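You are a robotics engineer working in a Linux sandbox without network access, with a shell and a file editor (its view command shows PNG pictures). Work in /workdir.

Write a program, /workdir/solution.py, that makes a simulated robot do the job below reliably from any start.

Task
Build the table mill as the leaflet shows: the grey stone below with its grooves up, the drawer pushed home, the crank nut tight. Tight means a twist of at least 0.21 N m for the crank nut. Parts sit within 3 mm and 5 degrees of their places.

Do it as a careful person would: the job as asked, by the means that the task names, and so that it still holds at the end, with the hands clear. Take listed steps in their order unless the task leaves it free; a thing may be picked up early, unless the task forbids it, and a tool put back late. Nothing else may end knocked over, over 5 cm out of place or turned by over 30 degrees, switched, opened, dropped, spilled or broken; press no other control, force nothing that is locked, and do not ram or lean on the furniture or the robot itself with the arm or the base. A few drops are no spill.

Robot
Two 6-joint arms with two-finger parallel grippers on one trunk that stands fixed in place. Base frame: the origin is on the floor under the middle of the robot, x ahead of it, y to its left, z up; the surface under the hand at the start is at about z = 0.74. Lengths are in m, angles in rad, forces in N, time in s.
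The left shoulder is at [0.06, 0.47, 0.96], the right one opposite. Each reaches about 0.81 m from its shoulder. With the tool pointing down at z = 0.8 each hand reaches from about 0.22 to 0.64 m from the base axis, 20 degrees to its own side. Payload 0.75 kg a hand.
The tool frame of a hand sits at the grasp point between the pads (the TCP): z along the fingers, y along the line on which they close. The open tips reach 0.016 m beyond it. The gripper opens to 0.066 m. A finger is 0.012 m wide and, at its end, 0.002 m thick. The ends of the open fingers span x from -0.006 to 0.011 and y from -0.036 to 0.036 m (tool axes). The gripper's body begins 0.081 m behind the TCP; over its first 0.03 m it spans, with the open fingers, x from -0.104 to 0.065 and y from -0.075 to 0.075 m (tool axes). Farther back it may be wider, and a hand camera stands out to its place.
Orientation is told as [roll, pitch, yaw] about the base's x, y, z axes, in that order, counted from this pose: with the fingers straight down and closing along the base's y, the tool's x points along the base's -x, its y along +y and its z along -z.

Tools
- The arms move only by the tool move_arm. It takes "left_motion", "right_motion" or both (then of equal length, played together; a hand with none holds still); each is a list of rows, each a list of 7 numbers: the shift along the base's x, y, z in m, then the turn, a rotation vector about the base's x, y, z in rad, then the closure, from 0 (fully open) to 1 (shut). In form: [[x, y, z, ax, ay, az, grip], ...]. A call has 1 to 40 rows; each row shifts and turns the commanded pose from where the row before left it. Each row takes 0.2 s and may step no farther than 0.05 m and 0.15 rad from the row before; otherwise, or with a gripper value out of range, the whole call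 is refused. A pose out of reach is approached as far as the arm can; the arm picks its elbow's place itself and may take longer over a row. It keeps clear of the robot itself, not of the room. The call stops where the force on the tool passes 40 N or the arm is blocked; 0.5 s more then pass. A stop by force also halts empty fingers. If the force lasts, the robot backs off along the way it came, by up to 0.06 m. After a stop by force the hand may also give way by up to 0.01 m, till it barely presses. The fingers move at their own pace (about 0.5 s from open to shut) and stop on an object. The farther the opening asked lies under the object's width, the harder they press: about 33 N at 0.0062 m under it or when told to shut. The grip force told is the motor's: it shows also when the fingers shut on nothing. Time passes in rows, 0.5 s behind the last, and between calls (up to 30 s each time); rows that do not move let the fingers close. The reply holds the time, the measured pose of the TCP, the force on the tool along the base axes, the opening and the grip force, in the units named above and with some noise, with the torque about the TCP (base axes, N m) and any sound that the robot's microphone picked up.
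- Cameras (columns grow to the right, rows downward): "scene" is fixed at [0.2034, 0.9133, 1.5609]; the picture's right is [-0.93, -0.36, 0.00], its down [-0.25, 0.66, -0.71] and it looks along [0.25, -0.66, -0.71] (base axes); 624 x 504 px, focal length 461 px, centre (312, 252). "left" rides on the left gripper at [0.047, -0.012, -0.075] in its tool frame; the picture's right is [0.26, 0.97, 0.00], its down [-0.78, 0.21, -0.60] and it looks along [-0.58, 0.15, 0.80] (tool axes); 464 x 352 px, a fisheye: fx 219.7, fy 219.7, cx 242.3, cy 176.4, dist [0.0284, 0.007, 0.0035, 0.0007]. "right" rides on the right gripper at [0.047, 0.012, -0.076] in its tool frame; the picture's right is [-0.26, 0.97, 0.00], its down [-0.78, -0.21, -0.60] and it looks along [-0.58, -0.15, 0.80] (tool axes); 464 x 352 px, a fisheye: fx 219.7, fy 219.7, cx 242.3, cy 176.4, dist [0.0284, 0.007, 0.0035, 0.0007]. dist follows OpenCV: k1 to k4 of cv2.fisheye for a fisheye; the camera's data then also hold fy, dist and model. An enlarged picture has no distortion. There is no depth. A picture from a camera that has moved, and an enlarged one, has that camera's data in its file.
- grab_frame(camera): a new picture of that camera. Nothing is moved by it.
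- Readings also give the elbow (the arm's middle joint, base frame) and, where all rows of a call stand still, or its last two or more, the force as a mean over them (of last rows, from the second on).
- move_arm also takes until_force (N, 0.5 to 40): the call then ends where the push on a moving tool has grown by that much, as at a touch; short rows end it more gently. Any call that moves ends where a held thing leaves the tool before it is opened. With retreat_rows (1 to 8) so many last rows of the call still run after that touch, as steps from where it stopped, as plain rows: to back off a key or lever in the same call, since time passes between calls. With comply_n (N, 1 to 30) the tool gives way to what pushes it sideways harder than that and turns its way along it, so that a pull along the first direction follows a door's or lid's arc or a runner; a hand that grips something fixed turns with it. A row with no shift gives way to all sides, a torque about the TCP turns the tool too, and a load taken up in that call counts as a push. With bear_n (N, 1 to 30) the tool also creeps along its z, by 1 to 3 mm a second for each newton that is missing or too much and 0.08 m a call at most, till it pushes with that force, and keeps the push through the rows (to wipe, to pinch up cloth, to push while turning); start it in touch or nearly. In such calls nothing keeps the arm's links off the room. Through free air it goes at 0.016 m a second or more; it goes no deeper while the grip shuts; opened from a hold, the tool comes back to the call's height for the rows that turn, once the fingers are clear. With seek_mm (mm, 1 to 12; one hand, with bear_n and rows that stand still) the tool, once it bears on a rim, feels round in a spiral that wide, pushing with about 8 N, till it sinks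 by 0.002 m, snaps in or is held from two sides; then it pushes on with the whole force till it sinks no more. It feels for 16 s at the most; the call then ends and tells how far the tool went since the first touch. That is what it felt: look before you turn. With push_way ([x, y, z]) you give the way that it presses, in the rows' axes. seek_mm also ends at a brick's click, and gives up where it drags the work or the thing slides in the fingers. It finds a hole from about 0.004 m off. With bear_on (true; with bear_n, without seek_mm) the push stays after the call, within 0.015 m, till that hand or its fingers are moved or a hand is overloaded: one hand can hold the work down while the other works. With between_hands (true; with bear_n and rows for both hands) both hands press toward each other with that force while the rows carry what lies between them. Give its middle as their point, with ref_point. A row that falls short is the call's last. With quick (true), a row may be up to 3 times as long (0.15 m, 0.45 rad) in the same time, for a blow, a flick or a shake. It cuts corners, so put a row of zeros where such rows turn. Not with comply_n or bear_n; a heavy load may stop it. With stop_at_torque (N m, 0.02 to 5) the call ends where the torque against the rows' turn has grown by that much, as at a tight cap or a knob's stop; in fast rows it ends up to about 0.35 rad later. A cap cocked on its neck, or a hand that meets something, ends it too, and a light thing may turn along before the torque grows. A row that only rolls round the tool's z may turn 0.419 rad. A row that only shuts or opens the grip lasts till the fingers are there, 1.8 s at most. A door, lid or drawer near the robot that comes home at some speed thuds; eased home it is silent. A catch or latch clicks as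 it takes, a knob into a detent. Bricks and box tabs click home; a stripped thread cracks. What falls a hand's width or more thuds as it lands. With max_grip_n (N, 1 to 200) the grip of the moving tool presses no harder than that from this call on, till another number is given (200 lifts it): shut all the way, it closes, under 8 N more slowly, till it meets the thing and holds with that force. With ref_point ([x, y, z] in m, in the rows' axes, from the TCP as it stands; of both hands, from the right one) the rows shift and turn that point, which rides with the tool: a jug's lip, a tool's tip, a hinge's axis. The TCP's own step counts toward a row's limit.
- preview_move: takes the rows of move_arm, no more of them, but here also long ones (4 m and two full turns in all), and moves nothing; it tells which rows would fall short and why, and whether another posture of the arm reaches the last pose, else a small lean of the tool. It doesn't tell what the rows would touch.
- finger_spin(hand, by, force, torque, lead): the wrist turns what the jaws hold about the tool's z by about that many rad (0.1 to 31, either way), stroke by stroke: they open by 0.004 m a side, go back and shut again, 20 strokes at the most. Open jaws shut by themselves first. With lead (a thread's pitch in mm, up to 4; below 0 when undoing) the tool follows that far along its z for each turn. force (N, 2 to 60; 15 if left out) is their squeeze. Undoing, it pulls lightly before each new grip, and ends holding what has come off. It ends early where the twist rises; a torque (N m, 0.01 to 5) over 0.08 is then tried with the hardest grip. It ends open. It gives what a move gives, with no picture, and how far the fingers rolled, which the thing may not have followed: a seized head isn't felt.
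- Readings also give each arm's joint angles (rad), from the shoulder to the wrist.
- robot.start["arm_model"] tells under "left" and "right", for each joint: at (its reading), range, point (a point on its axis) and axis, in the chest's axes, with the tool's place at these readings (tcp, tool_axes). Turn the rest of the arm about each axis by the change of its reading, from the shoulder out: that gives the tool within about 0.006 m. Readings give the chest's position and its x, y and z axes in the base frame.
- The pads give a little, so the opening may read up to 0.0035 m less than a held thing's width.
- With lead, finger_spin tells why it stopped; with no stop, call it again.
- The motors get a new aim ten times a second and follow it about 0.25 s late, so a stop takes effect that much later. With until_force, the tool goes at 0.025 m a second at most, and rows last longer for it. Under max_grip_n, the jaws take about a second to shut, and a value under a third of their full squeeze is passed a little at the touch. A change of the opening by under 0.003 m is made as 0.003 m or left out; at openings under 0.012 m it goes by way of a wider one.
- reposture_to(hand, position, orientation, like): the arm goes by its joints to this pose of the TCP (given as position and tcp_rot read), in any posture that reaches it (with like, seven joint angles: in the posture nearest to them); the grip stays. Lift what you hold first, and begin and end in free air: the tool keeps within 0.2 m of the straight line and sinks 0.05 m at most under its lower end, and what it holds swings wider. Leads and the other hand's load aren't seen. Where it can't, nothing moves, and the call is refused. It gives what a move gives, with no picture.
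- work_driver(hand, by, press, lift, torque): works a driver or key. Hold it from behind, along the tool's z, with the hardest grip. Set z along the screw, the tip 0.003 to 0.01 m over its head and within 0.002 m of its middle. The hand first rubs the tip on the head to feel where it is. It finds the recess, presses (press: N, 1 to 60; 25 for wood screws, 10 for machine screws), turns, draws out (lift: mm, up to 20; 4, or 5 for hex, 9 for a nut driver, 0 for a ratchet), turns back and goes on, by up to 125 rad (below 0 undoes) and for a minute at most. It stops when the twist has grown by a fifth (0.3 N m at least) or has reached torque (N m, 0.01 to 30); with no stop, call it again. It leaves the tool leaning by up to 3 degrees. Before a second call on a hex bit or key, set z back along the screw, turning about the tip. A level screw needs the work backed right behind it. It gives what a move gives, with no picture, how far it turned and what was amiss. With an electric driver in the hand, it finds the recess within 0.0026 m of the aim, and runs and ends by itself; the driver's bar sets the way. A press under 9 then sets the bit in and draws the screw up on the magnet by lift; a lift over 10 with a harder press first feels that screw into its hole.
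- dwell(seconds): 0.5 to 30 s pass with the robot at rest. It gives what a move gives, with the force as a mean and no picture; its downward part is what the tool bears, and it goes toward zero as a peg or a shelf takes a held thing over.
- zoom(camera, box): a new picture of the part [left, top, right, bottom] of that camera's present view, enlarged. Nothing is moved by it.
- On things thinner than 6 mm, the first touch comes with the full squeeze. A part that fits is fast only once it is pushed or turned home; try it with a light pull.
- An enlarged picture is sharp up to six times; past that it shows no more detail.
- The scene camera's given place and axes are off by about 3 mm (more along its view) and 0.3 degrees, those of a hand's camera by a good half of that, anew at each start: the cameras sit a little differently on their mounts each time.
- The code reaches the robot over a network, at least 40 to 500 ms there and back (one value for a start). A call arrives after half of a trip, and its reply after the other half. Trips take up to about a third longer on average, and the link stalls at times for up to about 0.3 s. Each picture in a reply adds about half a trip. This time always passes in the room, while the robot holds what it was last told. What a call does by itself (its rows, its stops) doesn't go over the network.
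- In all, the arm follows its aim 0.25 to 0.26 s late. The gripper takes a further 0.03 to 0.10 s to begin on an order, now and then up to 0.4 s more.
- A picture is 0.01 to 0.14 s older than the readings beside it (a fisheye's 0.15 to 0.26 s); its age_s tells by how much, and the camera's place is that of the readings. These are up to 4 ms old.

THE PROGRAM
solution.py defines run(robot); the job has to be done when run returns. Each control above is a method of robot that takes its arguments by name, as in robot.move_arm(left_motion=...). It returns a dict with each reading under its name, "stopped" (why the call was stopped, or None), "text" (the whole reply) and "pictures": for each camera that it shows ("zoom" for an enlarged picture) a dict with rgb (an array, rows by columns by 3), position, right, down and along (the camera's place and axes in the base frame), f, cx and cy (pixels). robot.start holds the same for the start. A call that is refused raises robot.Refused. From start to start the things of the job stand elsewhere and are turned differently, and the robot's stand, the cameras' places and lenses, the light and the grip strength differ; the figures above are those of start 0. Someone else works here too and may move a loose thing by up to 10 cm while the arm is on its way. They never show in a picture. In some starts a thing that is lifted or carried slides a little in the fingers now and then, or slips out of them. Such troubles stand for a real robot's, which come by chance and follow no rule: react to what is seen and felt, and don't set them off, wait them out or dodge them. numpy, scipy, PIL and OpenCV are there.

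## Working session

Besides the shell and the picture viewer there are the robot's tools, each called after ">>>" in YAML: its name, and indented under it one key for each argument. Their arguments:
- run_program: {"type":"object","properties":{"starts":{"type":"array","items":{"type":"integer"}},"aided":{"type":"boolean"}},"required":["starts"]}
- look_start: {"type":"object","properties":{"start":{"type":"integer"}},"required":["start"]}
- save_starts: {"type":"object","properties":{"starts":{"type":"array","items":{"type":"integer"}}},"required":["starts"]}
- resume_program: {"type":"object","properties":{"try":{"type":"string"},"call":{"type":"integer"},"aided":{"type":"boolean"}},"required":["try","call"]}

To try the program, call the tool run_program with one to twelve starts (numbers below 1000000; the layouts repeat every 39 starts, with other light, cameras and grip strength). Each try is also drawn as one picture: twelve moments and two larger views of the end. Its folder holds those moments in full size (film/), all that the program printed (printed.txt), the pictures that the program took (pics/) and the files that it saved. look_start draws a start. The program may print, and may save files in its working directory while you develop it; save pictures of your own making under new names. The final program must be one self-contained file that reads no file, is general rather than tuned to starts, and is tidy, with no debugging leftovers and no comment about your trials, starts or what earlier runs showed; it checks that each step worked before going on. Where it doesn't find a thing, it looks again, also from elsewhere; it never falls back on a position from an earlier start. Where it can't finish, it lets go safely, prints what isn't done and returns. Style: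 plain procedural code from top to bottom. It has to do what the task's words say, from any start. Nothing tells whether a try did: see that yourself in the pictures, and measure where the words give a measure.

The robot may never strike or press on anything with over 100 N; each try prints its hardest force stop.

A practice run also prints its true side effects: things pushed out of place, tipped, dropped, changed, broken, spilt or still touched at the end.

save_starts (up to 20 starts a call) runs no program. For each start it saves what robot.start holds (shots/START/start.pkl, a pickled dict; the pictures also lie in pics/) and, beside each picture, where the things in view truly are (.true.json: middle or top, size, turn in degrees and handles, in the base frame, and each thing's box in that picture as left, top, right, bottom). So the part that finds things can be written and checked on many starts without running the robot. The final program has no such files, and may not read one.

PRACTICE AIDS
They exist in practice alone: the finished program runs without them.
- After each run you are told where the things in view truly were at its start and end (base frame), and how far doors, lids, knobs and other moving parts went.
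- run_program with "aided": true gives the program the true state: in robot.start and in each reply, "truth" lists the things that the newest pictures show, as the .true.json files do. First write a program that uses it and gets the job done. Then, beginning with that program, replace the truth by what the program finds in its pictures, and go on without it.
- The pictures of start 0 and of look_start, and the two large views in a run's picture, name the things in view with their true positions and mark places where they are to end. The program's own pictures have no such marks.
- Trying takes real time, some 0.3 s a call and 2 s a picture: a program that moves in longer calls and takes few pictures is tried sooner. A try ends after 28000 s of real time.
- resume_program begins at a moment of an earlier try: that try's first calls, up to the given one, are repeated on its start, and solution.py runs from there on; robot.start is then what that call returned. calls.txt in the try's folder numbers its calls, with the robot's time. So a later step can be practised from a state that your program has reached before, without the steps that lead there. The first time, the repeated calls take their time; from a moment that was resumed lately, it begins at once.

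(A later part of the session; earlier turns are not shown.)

```bash
cd /workdir && cat src/30_vision.py src/40_arm.py
```

```text
# ---------------------------------------------------------------- pictures and rays

def picture(data):
    """A picture with its camera's pose and its colour gradients."""
    R = np.array([data['right'], data['down'], data['along']], float).T
    image = cv2.GaussianBlur(data['rgb'].astype(np.float32), (0, 0), 0.8)
    light = cv2.GaussianBlur(image.mean(2), (0, 0), 3)
    valid = np.ones(light.shape, np.uint8)
    dist = data['dist'] if data.get('model') == 'fisheye' else None
    if dist is not None:
        v, u = np.indices(light.shape)
        valid = (np.hypot(u - data['cx'], v - data['cy']) < 1.08 * data['f']).astype(np.uint8)
    valid = cv2.erode(valid, np.ones((7, 7)), borderType=cv2.BORDER_CONSTANT, borderValue=0)
    return dict(T=pose(data['position'], Rotation.from_matrix(R).as_matrix()), f=data['f'], dist=dist, maps={},
                c=np.array([data['cx'], data['cy']]) - 0.5, valid=valid, gain=1 / (light + 30), robot=[],
                gx=cv2.Sobel(image, -1, 1, 0) / 8, gy=cv2.Sobel(image, -1, 0, 1) / 8)


def project(pic, points):
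    X = (points - pic['T'][:3, 3]) @ pic['T'][:3, :3]
    if pic['dist'] is None:
        return X[..., :2] / np.maximum(X[..., 2:], 1e-4) * pic['f'] + pic['c']
    r = np.maximum(np.hypot(X[..., 0], X[..., 1]), 1e-9)
    a = np.arctan2(r, X[..., 2])
    a = a * np.polyval(np.r_[pic['dist'][::-1], 1], a * a)
    return X[..., :2] * (a / r * pic['f'])[..., None] + pic['c']


def nearest_pixels(pic, u):
    h, w = pic['valid'].shape
    return np.clip(u[..., 1] + 0.5, 0, h - 1).astype(int), np.clip(u[..., 0] + 0.5, 0, w - 1).astype(int)


def in_view(pic, points):
    return pic['valid'][nearest_pixels(pic, project(pic, points))] > 0


def hidden(eye, points, bodies, slack=0.5 * MM):
    """Which points lie behind one of the bodies, (mesh, pose) pairs, as seen from eye."""
    out = np.zeros(len(points), bool)
    rays = points - eye
    length = norm(rays)
    rays = rays / length[:, None]
    for m, T in bodies:
        to = apply(T, m['centre']) - eye
        along = np.clip(rays @ to, 0, length)
        near = np.nonzero(~out & (norm(rays * along[:, None] - to) < m['radius']))[0]
        if len(near):
            corners = (apply(T, m['V']) - eye)[m['F']]
            a, b, c = corners.transpose(1, 0, 2)
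            walls = np.array([np.cross(b, c), np.cross(c, a), np.cross(a, b)])
            volume = (walls[0] * a).sum(1)
            front = volume < -1e-14
            walls = (walls[:, front] / volume[front, None]).astype(np.float32)
            ends = (rays[near] * (length[near, None] - slack)).astype(np.float32)
            u, v, w = ends @ walls[0].T, ends @ walls[1].T, ends @ walls[2].T
            out[near] = ((u >= 0) & (v >= 0) & (w >= 0) & (u + v + w > 1)).any(1)
    return out


def outline(pic, bodies, others, gap=3.0, most=700):
    """Points on the edges of the bodies that the picture shows, with the edges' directions."""
    eye = pic['T'][:3, 3]
    starts, ends = [], []
    for m, T in bodies:
        front = ((apply(inv(T), eye) - m['V'][m['F'][:, 0]]) * m['N']).sum(1)[m['sides']] > 0
        E = m['E'][(m['drawn'] & front.any(1)) | (front[:, 0] != front[:, 1])]
        starts.append(apply(T, m['V'][E[:, 0]]))
        ends.append(apply(T, m['V'][E[:, 1]]))
    a, b = np.concatenate(starts), np.concatenate(ends)
    total = np.r_[0, np.cumsum(norm(unit(a - eye) - unit(b - eye)) * pic['f'] + 1e-9)]
    at = np.arange(0.5, total[-1], max(gap, total[-1] / (5 * most)))
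    k = np.searchsorted(total, at) - 1
    points = a[k] + (b - a)[k] * ((at - total[k]) / (total[k + 1] - total[k]))[:, None]
    seen = np.nonzero(in_view(pic, points))[0]
    seen = seen[~hidden(eye, points[seen], pic['robot'] + others + bodies)]
    if len(seen) > most:
        seen = seen[np.linspace(0, len(seen) - 1, most).astype(int)]
    return points[seen], unit(b - a)[k[seen]]


def linearise(pic, points, along, centre):
    """Pixels, edge normals, and the pixels' change under a small motion about centre."""
    u = project(pic, points)
    J = np.stack([(project(pic, points + e * 1e-5) - u) / 1e-5 for e in np.eye(3)], -1)
    t = unit((J @ along[:, :, None])[..., 0])
    return u, np.c_[-t[:, 1], t[:, 0]], np.concatenate([J, np.cross((points - centre)[:, None], J)], -1)


def edge_peaks(pic, u, n, reach):
    """Offsets and strengths of the picture's edges along the normals."""
    s = np.arange(-reach - 1, reach + 2)
    at = (u[:, None] + s[:, None] * n[:, None]).astype(np.float32)
    gx, gy = [cv2.remap(pic[k], at, None, cv2.INTER_CUBIC, borderMode=cv2.BORDER_REPLICATE) for k in ('gx', 'gy')]
    nx, ny = n[:, 0, None, None], n[:, 1, None, None]
    across, along = norm(gx * nx + gy * ny), norm(gy * nx - gx * ny)
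    left, mid, right = across[:, :-2], across[:, 1:-1], across[:, 2:]
    peak = (mid > left) & (mid >= right)
    offset = s[1:-1] + np.where(peak, 0.5 * (left - right) / np.minimum(left - 2 * mid + right, -1e-6), 0)
    g = np.maximum(mid - 1.5 * along[:, 1:-1], 0) * (pic['gain'] * pic['valid'])[nearest_pixels(pic, at[:, 1:-1])]
    return offset, peak * g * g / (g * g + 0.045 ** 2)


def edge_maps(pic, spread):
    """For eight edge directions, how near each pixel is to such an edge (in hundredths)."""
    if spread not in pic['maps']:
        maps = []
        size = 2 * int(2 * spread) + 1
        for a in np.arange(8) * np.pi / 8:
            c, s = np.cos(a), np.sin(a)
            across, along = norm(pic['gx'] * c + pic['gy'] * s), norm(pic['gy'] * c - pic['gx'] * s)
            g = np.maximum(across - 1.2 * along, 0) * pic['gain'] * pic['valid']
            g = (g * g / (g * g + 0.05 ** 2)).astype(np.float32)
            wide = cv2.dilate(g, cv2.getStructuringElement(cv2.MORPH_ELLIPSE, (size // 2 | 1, size // 2 | 1)))
            wide = cv2.GaussianBlur(wide, (0, 0), spread / 2)
            near = (wide - 0.6 * cv2.GaussianBlur(wide, (0, 0), 3 * spread + 3)) * pic['valid']
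            maps.append(np.round(100 * near).astype(np.int8))
        pic['maps'][spread] = np.array(maps)
    return pic['maps'][spread]


def edge_votes(pic, u, n, spread):
    """The mean of the edge maps over pixels u (..., points, 2) for edges with normals n."""
    k = np.round(np.arctan2(n[:, 1], n[:, 0]) / (np.pi / 8)).astype(int) % 8
    return edge_maps(pic, spread)[(k, *nearest_pixels(pic, u))].mean(-1) / 100


# ---------------------------------------------------------------- fitting models to pictures

def spread_of(shift, turn):
    """A prior as a matrix whose columns are standard deviations of the motion."""
    return np.diag(np.r_[np.broadcast_to(shift, 3), np.broadcast_to(turn, 3)].astype(float))


def rough_guesses(pic, bodies, others, centre, prior, count):
    """The likeliest motions of the bodies within the prior, by random search on the edge maps."""
    points, along = outline(pic, bodies, others, most=260)
    if len(points) < 12:
        return []
    u, n, J = linearise(pic, points, along, centre)
    J = (J @ prior).astype(np.float32)
    size, axes = np.linalg.eigh(np.einsum('nij,nik->jk', J, J) / len(u))
    size = np.sqrt(np.maximum(size, 1e-9))
    if size.max() < 1.5:
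        return []
    rng = np.random.default_rng(0)
    z = rng.normal(size=(2500, prior.shape[1])) * 1.2
    for spread in (5, 3, 3, 2, 2):
        at = u + (z.astype(np.float32) @ J.reshape(-1, J.shape[2]).T).reshape(len(z), -1, 2)
        z = z[np.argsort(0.002 * (z * z).sum(1) - edge_votes(pic, at, n, spread))]
        best = []
        far = np.ones(len(z), bool)
        while far.any() and len(best) < 16:
            best.append(z[far.argmax()])
            far &= norm((z - best[-1]) @ axes * size) > spread
        best = np.array(best)
        noise = rng.normal(size=(70, *best.shape)) * np.minimum(0.4 * spread / size, 0.7) @ axes.T
        z = np.r_[best, (best + noise).reshape(-1, best.shape[1])]
    return list(best[:count])


def refine(pics, bodies, others, centre, prior, z, widths, most=700):
    """Draws the bodies' edges onto the pictures' edges. z is the motion in units of the prior."""
    fit = dict(motion=np.eye(4), score=0.0, count=0, support=0.0, info=np.zeros((6, 6)), z=z)
    for width in widths:
        motion = twist(prior @ z, centre)
        moved = [(m, motion @ T) for m, T in bodies]
        rows, offsets, strengths = [], [], []
        for pic in pics:
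            points, along = outline(pic, moved, others, most=most)
            if len(points):
                u, n, J = linearise(pic, points, along, apply(motion, centre))
                offset, strength = edge_peaks(pic, u, n, int(2.5 * width + 2))
                rows.append((n[:, None] @ J)[:, 0])
                offsets.append(offset)
                strengths.append(strength)
        if sum(map(len, rows)) < 8:
            return fit
        J, offset, strength = np.concatenate(rows), np.concatenate(offsets), np.concatenate(strengths)
        A = J @ prior
        step = np.zeros(len(z))
        for sigma in np.geomspace(width, max(0.6 * width, 0.6), 6):
            w = strength * np.exp(-0.5 * ((offset - (A @ step)[:, None]) / sigma) ** 2)
            total = w.sum(1)
            target = (w * offset).sum(1) / (total + 1e-9)
            weight = total / (total + 0.25) / (4 * sigma * sigma)
            H = A.T @ (A * weight[:, None]) + np.eye(len(z))
            step = np.linalg.solve(H, A.T @ (weight * target) - z)
        z = z + step
        match = (strength * np.exp(-0.5 * (offset - (A @ step)[:, None]) ** 2)).max(1)
        fit = dict(motion=twist(prior @ z, centre), score=match.mean(), count=len(J), support=match.sum(),
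                   info=J.T @ (J * weight[:, None]), z=z)
    return fit


def merit(fit):
    return fit['score'] * fit['count'] / (fit['count'] + 15) - 0.002 * fit['z'] @ fit['z']


def align(pics, bodies, others, centre, prior, enough=1.0):
    """The common motion of the bodies that makes them agree best with the pictures.
    The search goes farther afield unless the nearest fit scores enough."""
    fits = [refine(pics, bodies, others, centre, prior, np.zeros(prior.shape[1]), widths, 300)
            for widths in ((4, 2, 1.2), (1.5, 1.2))]
    if max(fit['score'] for fit in fits) < enough:
        for pic in pics:
            fits += [refine(pics, bodies, others, centre, prior, z, (2.5, 1.2), 300)
                     for z in rough_guesses(pic, bodies, others, centre, prior, 4 - len(pics) // 2)]
    return refine(pics, bodies, others, centre, prior, max(fits, key=merit)['z'], (1.5, 1.0))


# ---------------------------------------------------------------- the arms

UPPER_ARM, FOREARM, HAND_LENGTH, ELBOW_BEND = 0.3058, 0.3000, 0.1997, 0.1960
FULL_OPENING = 0.066
TOOL_DOWN = np.diag([-1.0, 1.0, -1.0])
OTHER = dict(left='right', right='left')
JOINT_ENDS = np.array([[-3.0, -1.78, 0.25, -3.0, 0.03, -3.0], [3.0, 1.21, 3.05, 3.0, 2.18, 3.0]])
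FRICTION = np.array([3.8, 11.0, 5.0, 2.5, 1.8, 3.0]) * 1e-3    # how far a joint trails its aim, rad
STIFFNESS = np.array([45, 130, 170, 35, 80, 12])               # N m / rad
SPRING = 450                                                   # of the tool, up and down, N / m
PACE = 0.005                                                   # a row's step near things, m

# What separates the true tool from its reading: six joint offsets, a shift of the arm, a shift of the tool, and a
# remainder (shift, turn) that holds only near the present posture.
ERROR_SPREAD = np.r_[0.010, 0.015, 0.015, [0.04] * 3, [0.008] * 3, [0.002] * 3, [0.0009] * 3, [0.003] * 3]

ARM = {}       # hand -> what is known of that arm
PLACE = {}     # name of a thing -> its pose
RIG = {}       # the robot, the scene camera, and how far the job has got


class Setback(Exception):
    """A step did not go as meant, and has to be planned anew."""


class Slip(Setback):
    """The fingers lost what they gripped."""


def chain(hand, q):
    """The tool's pose, and the joints' places and axes, at joint angles q."""
    shoulder = ARM[hand]['shoulder']
    waist = rot_z(q[0])
    elbow = shoulder + waist @ rot_y(q[1] + ELBOW_BEND)[:, 2] * UPPER_ARM
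    forearm = waist @ rot_y(q[1] + q[2])
    wrist = elbow + forearm[:, 2] * FOREARM
    rolled = forearm @ rot_z(q[3])
    R = rolled @ rot_y(q[4]) @ rot_z(q[5])
    return (pose(wrist + R[:, 2] * HAND_LENGTH, R), np.array([shoulder, shoulder, elbow, wrist, wrist, wrist]),
            np.array([UP, waist[:, 1], waist[:, 1], forearm[:, 2], rolled[:, 1], R[:, 2]]))


def solve(hand, p, R):
    """Joint angles for (arrays of) tool positions and orientations; out of reach, the arm is stretched."""
    w = p - R[..., 2] * HAND_LENGTH - ARM[hand]['shoulder']
    waist = np.arctan2(w[..., 1], w[..., 0])
    elbow = np.arccos(np.clip(((w * w).sum(-1) - UPPER_ARM ** 2 - FOREARM ** 2) / (2 * UPPER_ARM * FOREARM), -1, 1))
    upper = (np.arctan2(np.hypot(w[..., 0], w[..., 1]), w[..., 2])
             - np.arctan2(FOREARM * np.sin(elbow), UPPER_ARM + FOREARM * np.cos(elbow)))
    c, s = np.cos(waist)[..., None], np.sin(waist)[..., None]
    out, y = c * R[..., 0, :] + s * R[..., 1, :], c * R[..., 1, :] - s * R[..., 0, :]
    c, s = np.cos(upper + elbow)[..., None], np.sin(upper + elbow)[..., None]
    x, z = c * out - s * R[..., 2, :], s * out + c * R[..., 2, :]
    return np.stack([waist, upper - ELBOW_BEND, elbow + ELBOW_BEND, np.arctan2(y[..., 2], x[..., 2]),
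                     np.arccos(np.clip(z[..., 2], -1, 1)), np.arctan2(z[..., 1], -z[..., 0])], -1)


def jacobian(hand, q, point):
    _, places, axes = chain(hand, q)
    return np.c_[np.cross(axes, point - places), axes].T


def tool_pose(hand, q=None):
    """Where the tool truly is when the joints read q."""
    error = ARM[hand]['error']
    T = chain(hand, (ARM[hand]['q'] if q is None else q) + error[:6])[0]
    return pose(T[:3, 3] + error[6:9] + T[:3, :3] @ error[9:12] + error[12:15], rot(error[15:]) @ T[:3, :3])


def joints_for(hand, T):
    """What the joints read when the tool is truly at T (one pose or an array of them)."""
    error = ARM[hand]['error']
    R = rot(-error[15:]) @ T[..., :3, :3]
    return solve(hand, T[..., :3, 3] - error[6:9] - R @ error[9:12] - error[12:15], R) - error[:6]


def hand_bodies(T, width, camera=True):
    fingers = [(m, T @ pose([0, side * width / 2, 0])) for side in (1, -1) for m in FINGER[side]]
    return fingers + [(PALM, T)] + [(CAMERA_MOUNT, T)] * camera


def link_bodies(hand, q):
    shoulder, _, elbow, wrist = chain(hand, q + ARM[hand]['error'][:6])[1][:4] + ARM[hand]['error'][6:9]
    return [(LINK, pose(a, turn_between(UP, unit(b - a)))) for a, b in ((shoulder, elbow), (elbow, wrist))]


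def arm_bodies(hand, q=None):
    q = ARM[hand]['q'] if q is None else q
    return hand_bodies(tool_pose(hand, q), ARM[hand]['width']) + link_bodies(hand, q)


def carry_along(hand):
    if ARM[hand]['held']:
        PLACE[ARM[hand]['held']] = tool_pose(hand) @ ARM[hand]['in_hand']


def take_reading(hand, T):
    """Notes the tool's read pose. The error's remainder fades with the way that the arm has gone."""
    arm = ARM[hand]
    q = solve(hand, T[:3, 3], T[:3, :3])
    way = norm(q - arm['q'])
    keep = np.r_[np.ones(12), np.full(6, np.exp(-way / 0.7 - min(10 * way, 0.06)))]
    arm['error'] = arm['error'] * keep
    arm['doubt'] = arm['doubt'] * np.outer(keep, keep) + np.diag((1 - keep ** 2) * ERROR_SPREAD ** 2)
    arm['q'] = q
    carry_along(hand)


def read_pose(reply, hand):
    turn = Rotation.from_euler('xyz', reply[hand + '_tcp_rot']).as_matrix()
    return pose(reply[hand + '_position'], turn @ TOOL_DOWN)


def note(reply):
    for hand, arm in ARM.items():
        take_reading(hand, read_pose(reply, hand))
        arm['width'] = reply[hand + '_width']
        force = reply.get(hand + '_mean force', reply[hand + '_wrist_force'])
        arm['wrench'] = np.r_[force, reply[hand + '_ft_torque']]


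def connect(robot):
    RIG.update(robot=robot, scene=picture(robot.start['pictures']['scene']), mounted=[], lost={}, whim=0.0)
    for hand in OTHER:
        T = read_pose(robot.start, hand)
        lens = picture(robot.start['pictures'][hand])
        ARM[hand] = dict(shoulder=np.add(robot.start['chest position'], robot.start['arm_model'][hand]['point'][1]),
                         error=np.zeros(18), doubt=np.diag(ERROR_SPREAD ** 2), slack=np.zeros(6), grip=0.0, held=None,
                         lens=lens, told_mount=inv(T) @ lens['T'], mount=inv(T) @ lens['T'])
        ARM[hand]['q'] = ARM[hand]['aim'] = solve(hand, T[:3, 3], T[:3, :3])
    note(robot.start)


# ---------------------------------------------------------------- moving

def stretch(hand, a, b):
    """About how far any point of the hand goes between two postures."""
    way = difference(chain(hand, a)[0], chain(hand, b)[0])
    return max(norm(way[:3]) + 0.12 * norm(way[3:]), 0.12 * np.abs(a - b).max())


def send(hand, aims, rest=0, **options):
    """Leads the motors' aim through these joint angles. Returns why the arm stopped early, if it did."""
    arm = ARM[hand]
    before = chain(hand, arm['aim'])[0]
    rows = []
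    for aim in aims:
        aim = np.clip(aim, *JOINT_ENDS)
        T = chain(hand, aim)[0]
        step = difference(T, before)
        count = int(max(norm(step[:3]) / 0.049, norm(step[3:]) / 0.148)) + 1
        rows += [[*(step / count).tolist(), arm['grip']]] * count
        before, arm['aim'] = T, aim
    rows += [[0, 0, 0, 0, 0, 0, arm['grip']]] * rest
    for first in range(0, len(rows), 40):
        reply = RIG['robot'].move_arm(**{hand + '_motion': rows[first:first + 40]}, **options)
        note(reply)
        if reply['stopped'] or 'out of reach' in reply['text']:
            arm.update(aim=arm['q'], slack=np.zeros(6))
            return reply['stopped'] or 'is at the end of its reach'
    return None


def halt_if(hand, stopped):
    if stopped:
        raise (Slip if 'left the tool' in stopped else Setback)(f'the {hand} arm {stopped.split(";")[0]}')


def follow(hand, path, rest=0, **options):
    """Takes the joints through the path, allowing for their friction."""
    arm = ARM[hand]
    at, aim, aims = arm['q'], arm['aim'], []
    for q in path:
        step = q - at
        slack = np.clip(arm['slack'] + step * FRICTION / 0.0005, -FRICTION, FRICTION)
        aim = aim + step + slack - arm['slack']
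        aims.append(aim)
        at, arm['slack'] = q, slack
    halt_if(hand, send(hand, aims, rest, **options))


def set_opening(hand, width, **options):
    ARM[hand]['grip'] = float(np.clip(1 - width / FULL_OPENING, 0, 1))
    send(hand, [], 1, **options)


def relax(hand, joints=1):
    """Shifts the motors' aim until the tool, where it stands, presses no more. joints: which of them yield."""
    arm = ARM[hand]
    for _ in range(2):
        J = jacobian(hand, arm['q'], chain(hand, arm['q'])[0][:3, 3])
        send(hand, [arm['aim'] + joints * 0.75 * (J.T @ arm['wrench']) / STIFFNESS], 2)
    arm['slack'] = arm['slack'] * (1 - joints)


def miss(hand, T, point=(0, 0, 0)):
    """Shift of a point of the tool, and turn, that are left to reach T."""
    return difference(T @ pose(point), tool_pose(hand) @ pose(point))


def nudge(hand, T, point=(0, 0, 0), askew=0.022):
    """One short move that takes a point of the tool to where it is at T. The arm makes small turns inexactly, so
    unless the tool is more askew than that, the aim is only shifted, by what does best against the friction."""
    arm, left = ARM[hand], miss(hand, T, point)
    q, aim, slack = arm['q'], arm['aim'], arm['slack']
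    if norm(left[3:]) > askew:
        follow(hand, np.linspace(q, joints_for(hand, T), int(norm(left[:3]) / PACE) + 2)[1:], 1)
        return
    aimed = chain(hand, aim)[0]
    effect = jacobian(hand, q, apply(chain(hand, q)[0], point))
    cause = np.linalg.inv(jacobian(hand, aim, aimed[:3, 3]))[:, :3]
    rng = np.random.default_rng(0)
    bands = FRICTION * rng.uniform(0.8, 1.3, (24, 6))
    slacks = bands * np.clip(1.1 * slack / FRICTION + 0.2 * rng.normal(size=(24, 6)), -1, 1)
    shift = left[:3]
    for spread in (6, 3, 1.5, 0.7, 0.3):
        shifts = shift + spread * MM * np.r_[np.zeros((1, 3)), rng.normal(size=(200, 3))]
        leads = slacks + (shifts @ cause.T)[:, None]
        misses = ((leads - np.clip(leads, -bands, bands)) @ effect.T - left) * [1, 1, 0.5, 0.02, 0.02, 0.02]
        shift = shifts[(misses ** 2).sum((1, 2)).argmin()]
    shares = np.linspace(0, 1, int(norm(left[:3]) / PACE) + 2)[1:, None]
    halt_if(hand, send(hand, [solve(hand, p, aimed[:3, :3]) for p in aimed[:3, 3] + shares * shift], 1))
    moved, asked = arm['q'] - q, arm['aim'] - aim
    arm['slack'] = np.where((moved * asked > 0) & (np.abs(moved) > 0.005), np.sign(moved) * FRICTION,
                            np.clip(slack + asked - moved, -FRICTION, FRICTION))


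def settle(hand, T, within=1.0 * MM, point=(0, 0, 0), tries=6, askew=0.022):
    """Brings the tool to T, so that this point of it is right to within that much sideways."""
    for _ in range(tries):
        left = miss(hand, T, point)
        if norm(left[3:]) < askew and norm(left[:3] * [1, 1, 0.4]) < within:
            return
        nudge(hand, T, point, askew)


def slide(hand, T, stride=0.012, push=4.0, point=(0, 0, 0), askew=0.035):
    """Moves a point of the tool straight to where it is at T, stride by stride, unless something holds it back with
    about that force. Returns how much of the way is left."""
    way = miss(hand, T, point)[:3]
    length, direction = norm(way), unit(way)
    done, behind = 0.0, 0.0
    for _ in range(int(length / stride) + 14):
        goal = min(done + stride, length)
        nudge(hand, shifted(T, (goal - length) * direction), point, askew)
        before, done = done, length - miss(hand, T, point)[:3] @ direction
        behind = behind + goal - done if done - before < 0.6 * (goal - before) else 0.0
        if done > length - 1.2 * MM or behind * SPRING > push:
            break
    return length - done
```

```bash
cd /workdir && cat src/50_look.py src/55_find.py
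```

```text
# ---------------------------------------------------------------- looking

FIXTURES = ('base', 'mat', 'rack', 'block')


def kind(name):
    return name.rstrip('1234')


def bodies_of(names):
    return [(MESH[kind(name)], PLACE[name]) for name in names]


def all_but(*names):
    return bodies_of(name for name in PLACE if name not in names)


def holder(name):
    return next((hand for hand, arm in ARM.items() if arm['held'] == name), None)


def forget(name):
    RIG['lost'][name] = middle(name)
    del PLACE[name]


def middle(name):
    return apply(PLACE[name], MESH[kind(name)]['centre'])


def robot_in_view(camera):
    """The robot's bodies that can hide something from that camera."""
    found = [(PEDESTAL, pose(arm['shoulder'])) for arm in ARM.values()]
    for hand, arm in ARM.items():
        found += hand_bodies(tool_pose(hand), arm['width'], False) if hand == camera else arm_bodies(hand)
    return found


def lens_of(camera):
    """A stand-in for the picture that the camera would take now."""
    if camera == 'scene':
        return RIG['scene']
    return dict(ARM[camera]['lens'], T=tool_pose(camera) @ ARM[camera]['mount'])


def snap(camera, target=None, radius=0.0):
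    """A new picture, enlarged round the target if one is given. None if the target is out of view."""
    if target is None:
        pic = picture(RIG['robot'].grab_frame(camera=camera)['pictures'][camera])
    else:
        lens = lens_of(camera)
        size = np.array(lens['valid'].shape[::-1])
        if not in_view(lens, target):
            return None
        u = project(lens, target)
        half = np.maximum(radius / norm(target - lens['T'][:3, 3]) * lens['f'] * size / size[1], size / 12)
        frame = np.r_[np.maximum(u - half, 0), np.minimum(u + half, size)]
        pic = picture(RIG['robot'].zoom(camera=camera, box=frame.tolist())['pictures']['zoom'])
    if camera != 'scene':
        take_reading(camera, pic['T'] @ inv(ARM[camera]['told_mount']))
    pic.update(T=lens_of(camera)['T'], camera=camera, robot=robot_in_view(camera))
    return pic


def calibrate(pic, unsure=()):
    """Finds from the things at rest where a hand's camera truly was, and so the errors of its arm."""
    hand, arm = pic['camera'], ARM[pic['camera']]
    unsure = [name for name in PLACE if name in unsure or holder(name)]
    T = tool_pose(hand)
    at = T[:3, 3]
    J = np.c_[jacobian(hand, arm['q'] + arm['error'][:6], at - arm['error'][6:9]), np.eye(6, 3),
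              np.r_[T[:3, :3], np.zeros((3, 3))], np.eye(6)]
    C = J @ arm['doubt'] @ J.T
    prior = np.linalg.cholesky(C)
    fit = align([pic], all_but(*unsure), bodies_of(unsure), at, prior, enough=0.42)
    if fit['score'] < 0.25 or fit['support'] < 20:
        return False
    gain, info = arm['doubt'] @ J.T, fit['info'] / 3
    arm['error'] = arm['error'] - gain @ np.linalg.solve(C, prior @ fit['z'])
    arm['doubt'] = arm['doubt'] - gain @ np.linalg.solve(np.eye(6) + info @ C, info) @ gain.T
    arm['doubt'] = (arm['doubt'] + arm['doubt'].T) / 2
    carry_along(hand)
    pic.update(T=lens_of(hand)['T'], robot=robot_in_view(hand))
    return True


def calibrate_mount(hand, shots):
    """Finds from the fingertips how the camera sits on the hand. shots: pairs of picture and opening."""
    mount = ARM[hand]['mount']
    for width in sorted({round(w, 3) for _, w in shots}, reverse=True):
        pics = [dict(pic, T=mount, robot=[]) for pic, w in shots if round(w, 3) == width]
        tips = hand_bodies(np.eye(4), width)[0:4:2]
        fit = align(pics, tips, [], mount[:3, 3], spread_of(1.8 * MM, 0.003))
        if fit['score'] > 0.3:
            mount = inv(fit['motion']) @ mount
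    ARM[hand]['mount'] = mount


def share_seen(camera, name):
    """How much of the thing nothing hides from that camera."""
    lens = lens_of(camera)
    points = apply(PLACE[name], dots(MESH[kind(name)], 6 * MM))
    covered = hidden(lens['T'][:3, 3], points, all_but(name) + robot_in_view(camera))
    return np.mean(~covered & in_view(lens, points))


def views(name, hand, cameras=()):
    """Pictures of a thing from the hand at work, if any, and, enlarged, from those other cameras that see it."""
    pics = []
    if hand:
        pics.append(snap(hand))
        calibrate(pics[0], [name])
    for camera in cameras:
        if share_seen(camera, name) > 0.15:
            pic = snap(camera, middle(name), MESH[kind(name)]['radius'] + 0.045)
            if pic and (camera == 'scene' or calibrate(pic, [name])):
                pics.append(pic)
    return pics


def check_base():
    """Sees whether the base, with what is on it, has slid."""
    names = ['base'] + RIG['mounted']
    pic = snap('scene', apply(PLACE['base'], [-0.02, -0.03, 0.05]), 0.16)
    for widen in (1, 4, 12):
        fit = align([pic], bodies_of(names), all_but(*names), PLACE['base'][:3, 3],
                    widen * spread_of([3 * MM, 3 * MM, 0], [0, 0, 0.015]), enough=0.5)
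        if fit['score'] > 0.45 and fit['count'] > 150:
            PLACE.update({name: fit['motion'] @ PLACE[name] for name in names})
            return


def fitted(name, T, pics, prior, centre, enough):
    """The thing's best pose near T, and how well the pictures bear it out."""
    fit = align(pics, [(MESH[kind(name)], T)], all_but(name), centre, prior, enough)
    return fit['score'] * min(fit['count'] / 30, 1), fit['motion'] @ T


def measure(name, pics, prior, centre=None, enough=0.66, motions=()):
    """Fits a thing to the pictures, and notes its new pose if it agrees with them. Where it agrees poorly, the fit
    is tried again farther afield, also after each of the motions."""
    centre = middle(name) if centre is None else centre
    score, T = fitted(name, PLACE[name], pics, prior, centre, enough)
    if score < 0.5:
        far = max((fitted(name, motion @ PLACE[name], pics, 4 * prior, centre, 1) for motion in (np.eye(4), *motions)),
                  key=lambda f: f[0])
        if far[0] > max(score + 0.06, 0.45):
            score, T = far
    if score < 0.36:
        return False
    PLACE[name] = T
    if holder(name):
        ARM[holder(name)]['in_hand'] = inv(tool_pose(holder(name))) @ T
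    return True


def confirm(name, pics, prior):
    """Measures a thing that ought to be there."""
    if not measure(name, pics, prior):
        if not holder(name):
            forget(name)
        raise Setback(f'the {kind(name)} is not where it should be')


# ---------------------------------------------------------------- finding things

TILE = 0.135    # half the side of a square of the table that is searched in one picture


def grid(centre, span, spacing):
    steps = np.arange(-span, span + spacing / 2, spacing)
    x, y = np.meshgrid(centre[0] + steps, centre[1] + steps)
    return np.c_[x.ravel(), y.ravel(), np.full(x.size, MAT_TOP)]


def beyond_mat(points):
    """The level way from the mat to each point."""
    m, T = MESH['mat'], PLACE['mat']
    local = apply(inv(T), points) - m['centre']
    return (local - np.clip(local, -m['half'], m['half'])) * [1, 1, 0] @ T[:3, :3].T


def rests(name):
    """The orientations in which a thing can lie on a level top, the upright one first."""
    m = MESH[kind(name)]
    planes = ConvexHull(m['V']).equations
    feet = m['mass_centre'] - planes[:, :3] * (planes @ np.r_[m['mass_centre'], 1])[:, None]
    steady = (feet @ planes[:, :3].T + planes[:, 3]).max(1) < 1e-6
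    downs = [-UP]
    for down in planes[steady, :3]:
        if (twins(name)[:, :3, :3] @ down @ np.transpose(downs)).max() < np.cos(15 * DEG):
            downs.append(down)
    return [turn_between(unit(down + [1e-6, 0, 0]), -UP) for down in downs]


def laid(m, R, spots):
    """Poses of a thing that lies over the spots: on the mat, on the table, or tipped over the mat's edge."""
    V = (m['V'] - m['mass_centre']) @ R.T
    height = -V[:, 2].min()
    out = beyond_mat(spots)
    foot = norm(out)[:, None] + unit(out) @ V[V[:, 2] < 3 * MM - height].T
    off = norm(out) > 0
    tipped = off & (foot.min(1) < 0)
    angle = tipped * np.arcsin((MAT_TOP - TABLE_TOP) / np.maximum(foot.max(1), 0.02))
    tip = Rotation.from_rotvec(np.cross(UP, unit(out)) * angle[:, None]).as_matrix()
    T = np.tile(np.eye(4), (len(spots), 1, 1))
    T[:, :3, :3] = tip @ R
    T[:, :3, 3] = spots - out + (tip @ (out + height * UP - R @ m['mass_centre'])[..., None])[..., 0]
    T[off & ~tipped, 2, 3] -= MAT_TOP - TABLE_TOP
    return T


def votes(pic, bodies, poses, spacing):
    """How well the picture's edges agree with the bodies (in their own frame) at each of some alike poses."""
    T = poses[len(poses) // 2]
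    points, along = outline(dict(pic, robot=[], valid=np.ones((1, 1))), [(m, T @ X) for m, X in bodies], [], 1, 70)
    normals = linearise(pic, points, along, T[:3, 3])[1]
    points = poses[:, :3, :3] @ apply(inv(T), points).T + poses[:, :3, 3:]
    width = 0.6 * spacing * pic['f'] / norm(T[:3, 3] - pic['T'][:3, 3])
    spread = 2 if width < 2.5 else 3 if width < 4 else 5
    return edge_votes(pic, project(pic, points.transpose(0, 2, 1)), normals, spread)


def guesses(name, pic, orientations):
    """The likeliest poses of a thing in the area of the table that the picture was taken of."""
    m = MESH[kind(name)]
    spacing = np.clip(m['radius'] / 8, 3 * MM, 7 * MM)
    spots = grid(*pic['area'], spacing)
    found = []
    for R in orientations:
        fold = FOLD[kind(name)] if abs(R[2, 2]) > 0.99 else 1
        turns = 1 if fold == ROUND else int(2 * np.pi / fold * m['radius'] / (1.4 * spacing)) + 1
        for yaw in np.arange(turns) * 2 * np.pi / fold / turns:
            poses = laid(m, rot_z(yaw) @ R, spots)
            score = votes(pic, [(m, np.eye(4))], poses, spacing)
            for _ in range(4):
                best = score.argmax()
                found.append((score[best], poses[best], pic))
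                score[norm(spots - spots[best]) < 0.5 * m['radius']] = -1
    return found


def lying_prior(name, T, shift=3 * MM):
    """How far a thing that lies near T may be from it."""
    m = MESH[kind(name)]
    over_edge = norm(beyond_mat(apply(T, m['V']))).max() > 0.4 * m['radius']
    tilt, height = (0.12, 3 * MM) if over_edge else (0.04, 1.5 * MM) if lean(T) > 0.2 else (0.01, 1 * MM)
    yaw = 0 if FOLD[kind(name)] == ROUND and lean(T) < 0.1 else shift / m['radius']
    return spread_of([shift, shift, height], [tilt, tilt, yaw])


def shows(pic, point):
    return in_view(pic, point) and norm(point - pic['T'][:3, 3]) < 0.0018 * pic['f']


def judged(name, T, pic, pics):
    """A guess drawn onto the edges: its merit and its pose."""
    m = MESH[kind(name)]
    centre = apply(T, m['centre'])
    fit = refine([pic], [(m, T)], all_but(name), centre, lying_prior(name, T), np.zeros(6), (4, 2.5, 1.5), 200)
    more = [p for p in pics if p is not pic and p['camera'] != pic['camera'] and shows(p, centre)][:3]
    fit = refine([pic] + more, [(m, T)], all_but(name), centre, lying_prior(name, T), fit['z'], (2, 1), 300)
    T = fit['motion'] @ T
    return fit['score'] * fit['count'] / (fit['count'] + 20), T


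def finds(name, pics, upright):
    """The best fits of a thing anywhere in the pictures' areas."""
    orientations = rests(name)[:1] if upright else rests(name)[1:]
    found = sorted((g for pic in pics for g in guesses(name, pic, orientations)), key=lambda g: -g[0])
    m, kept = MESH[kind(name)], []
    for _, T, pic in found:
        alike = sum(norm(apply(T, m['centre']) - apply(K, m['centre'])) < 0.6 * m['radius'] for K, _ in kept)
        if len(kept) < 12 and alike < 3 and not clashes(name, T):
            kept.append((T, pic))
    return [(*judged(name, T, pic, pics), name) for T, pic in kept]


def clashes(name, T):
    """Whether the thing, at T, would stand where something else is known to be."""
    m = MESH[kind(name)]
    points = apply(T, dots(m, 5 * MM))
    for other, X in all_but(name, 'mat'):
        if norm(apply(X, other['centre']) - apply(T, m['centre'])) < other['radius'] + m['radius']:
            inside = (np.abs(apply(inv(X), points) - other['centre']) < other['half'] - 4 * MM).all(1)
            if inside.any() and np.mean(tree(other).query(apply(inv(X), points[inside]))[0] < 9 * MM) * inside.mean() > 0.3:
                return True
    return False


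def accept(found, least):
    """Takes the best fits that don't get in each other's way."""
    for score, T, name in sorted(found, key=lambda f: -f[0]):
        if score > least and name not in PLACE and not clashes(name, T):
            PLACE[name] = T


def unexplained(pic):
    """The picture without the edges of the things whose places are known."""
    known = np.zeros_like(pic['valid'])
    known[nearest_pixels(pic, project(pic, outline(pic, all_but(), [], 1.5, 8000)[0]))] = 1
    return dict(pic, gain=pic['gain'] * (1 - cv2.dilate(known, np.ones((3, 3)))), maps={})


def missing():
    return [name for name in STEPS if name not in PLACE]


def find_in(pics):
    """Looks for the missing parts in the pictures: first for those that stand upright, then for fallen ones."""
    found = []
    for upright, least in ((True, 0.52), (False, 0.4)):
        if missing():
            fresh = [dict(clean, area=area) for clean in map(unexplained, pics) for area in clean['areas']]
            found += [f for name in missing() for f in finds(name, fresh, upright)]
            accept(found, least)


def find_base():
    """Finds the base with its mat and stands, and sets the scene camera right by them."""
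    pic = snap('scene')
    kit = dict(base=np.eye(4), mat=np.eye(4), rack=pose([-0.175, -0.395, 0]), block=pose([-0.175, 0.365, 0]))
    bodies = [(MESH[name], X) for name, X in kit.items()]
    spots = grid([0.55, 0.05], 0.3, 8 * MM)
    fits = []
    for yaw in np.arange(-9, 10, 1.5) * DEG:
        poses = shifted(np.tile(pose(R=rot_z(yaw)), (len(spots), 1, 1)), spots)
        score = votes(pic, bodies, poses, 10 * MM) + votes(pic, bodies[:1], poses, 10 * MM)
        for T in poses[np.argsort(-score)[:2]]:
            fit = refine([pic], [(m, T @ X) for m, X in bodies], [], T[:3, 3],
                         spread_of([0.01, 0.01, 0.002], [0.004, 0.004, 0.02]), np.zeros(6), (4, 2, 1))
            fits.append((fit['score'], fit['motion'] @ T))
    score, T = max(fits, key=lambda f: f[0])
    level = pose([*T[:2, 3], MAT_TOP], rot_z(heading(T[:3, 0])))
    if score > 0.25:
        PLACE.update({name: level @ X for name, X in kit.items()})
        RIG['scene']['T'] = level @ inv(T) @ RIG['scene']['T']
    return score > 0.25


def tile_centres():
    """The middles of squares that cover the mat and the table round it."""
    return [apply(PLACE['base'], [x, y, 0]) for x in (-0.165, 0.105) for y in (-0.445, -0.175, 0.095, 0.365)]


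def scene_tiles():
    pics = [(snap('scene', centre + 0.02 * UP, TILE + 0.075), centre) for centre in tile_centres()]
    return [dict(pic, areas=[(centre, TILE)]) for pic, centre in pics if pic]


def calibrate_scene(pics):
    fit = refine(pics, bodies_of(FIXTURES), all_but(*FIXTURES), PLACE['base'][:3, 3], spread_of(0.003, 0.005),
                 np.zeros(6), (3, 2, 1, 1))
    RIG['scene']['T'] = inv(fit['motion']) @ RIG['scene']['T']
    for pic in pics:
        pic['T'] = RIG['scene']['T']
```

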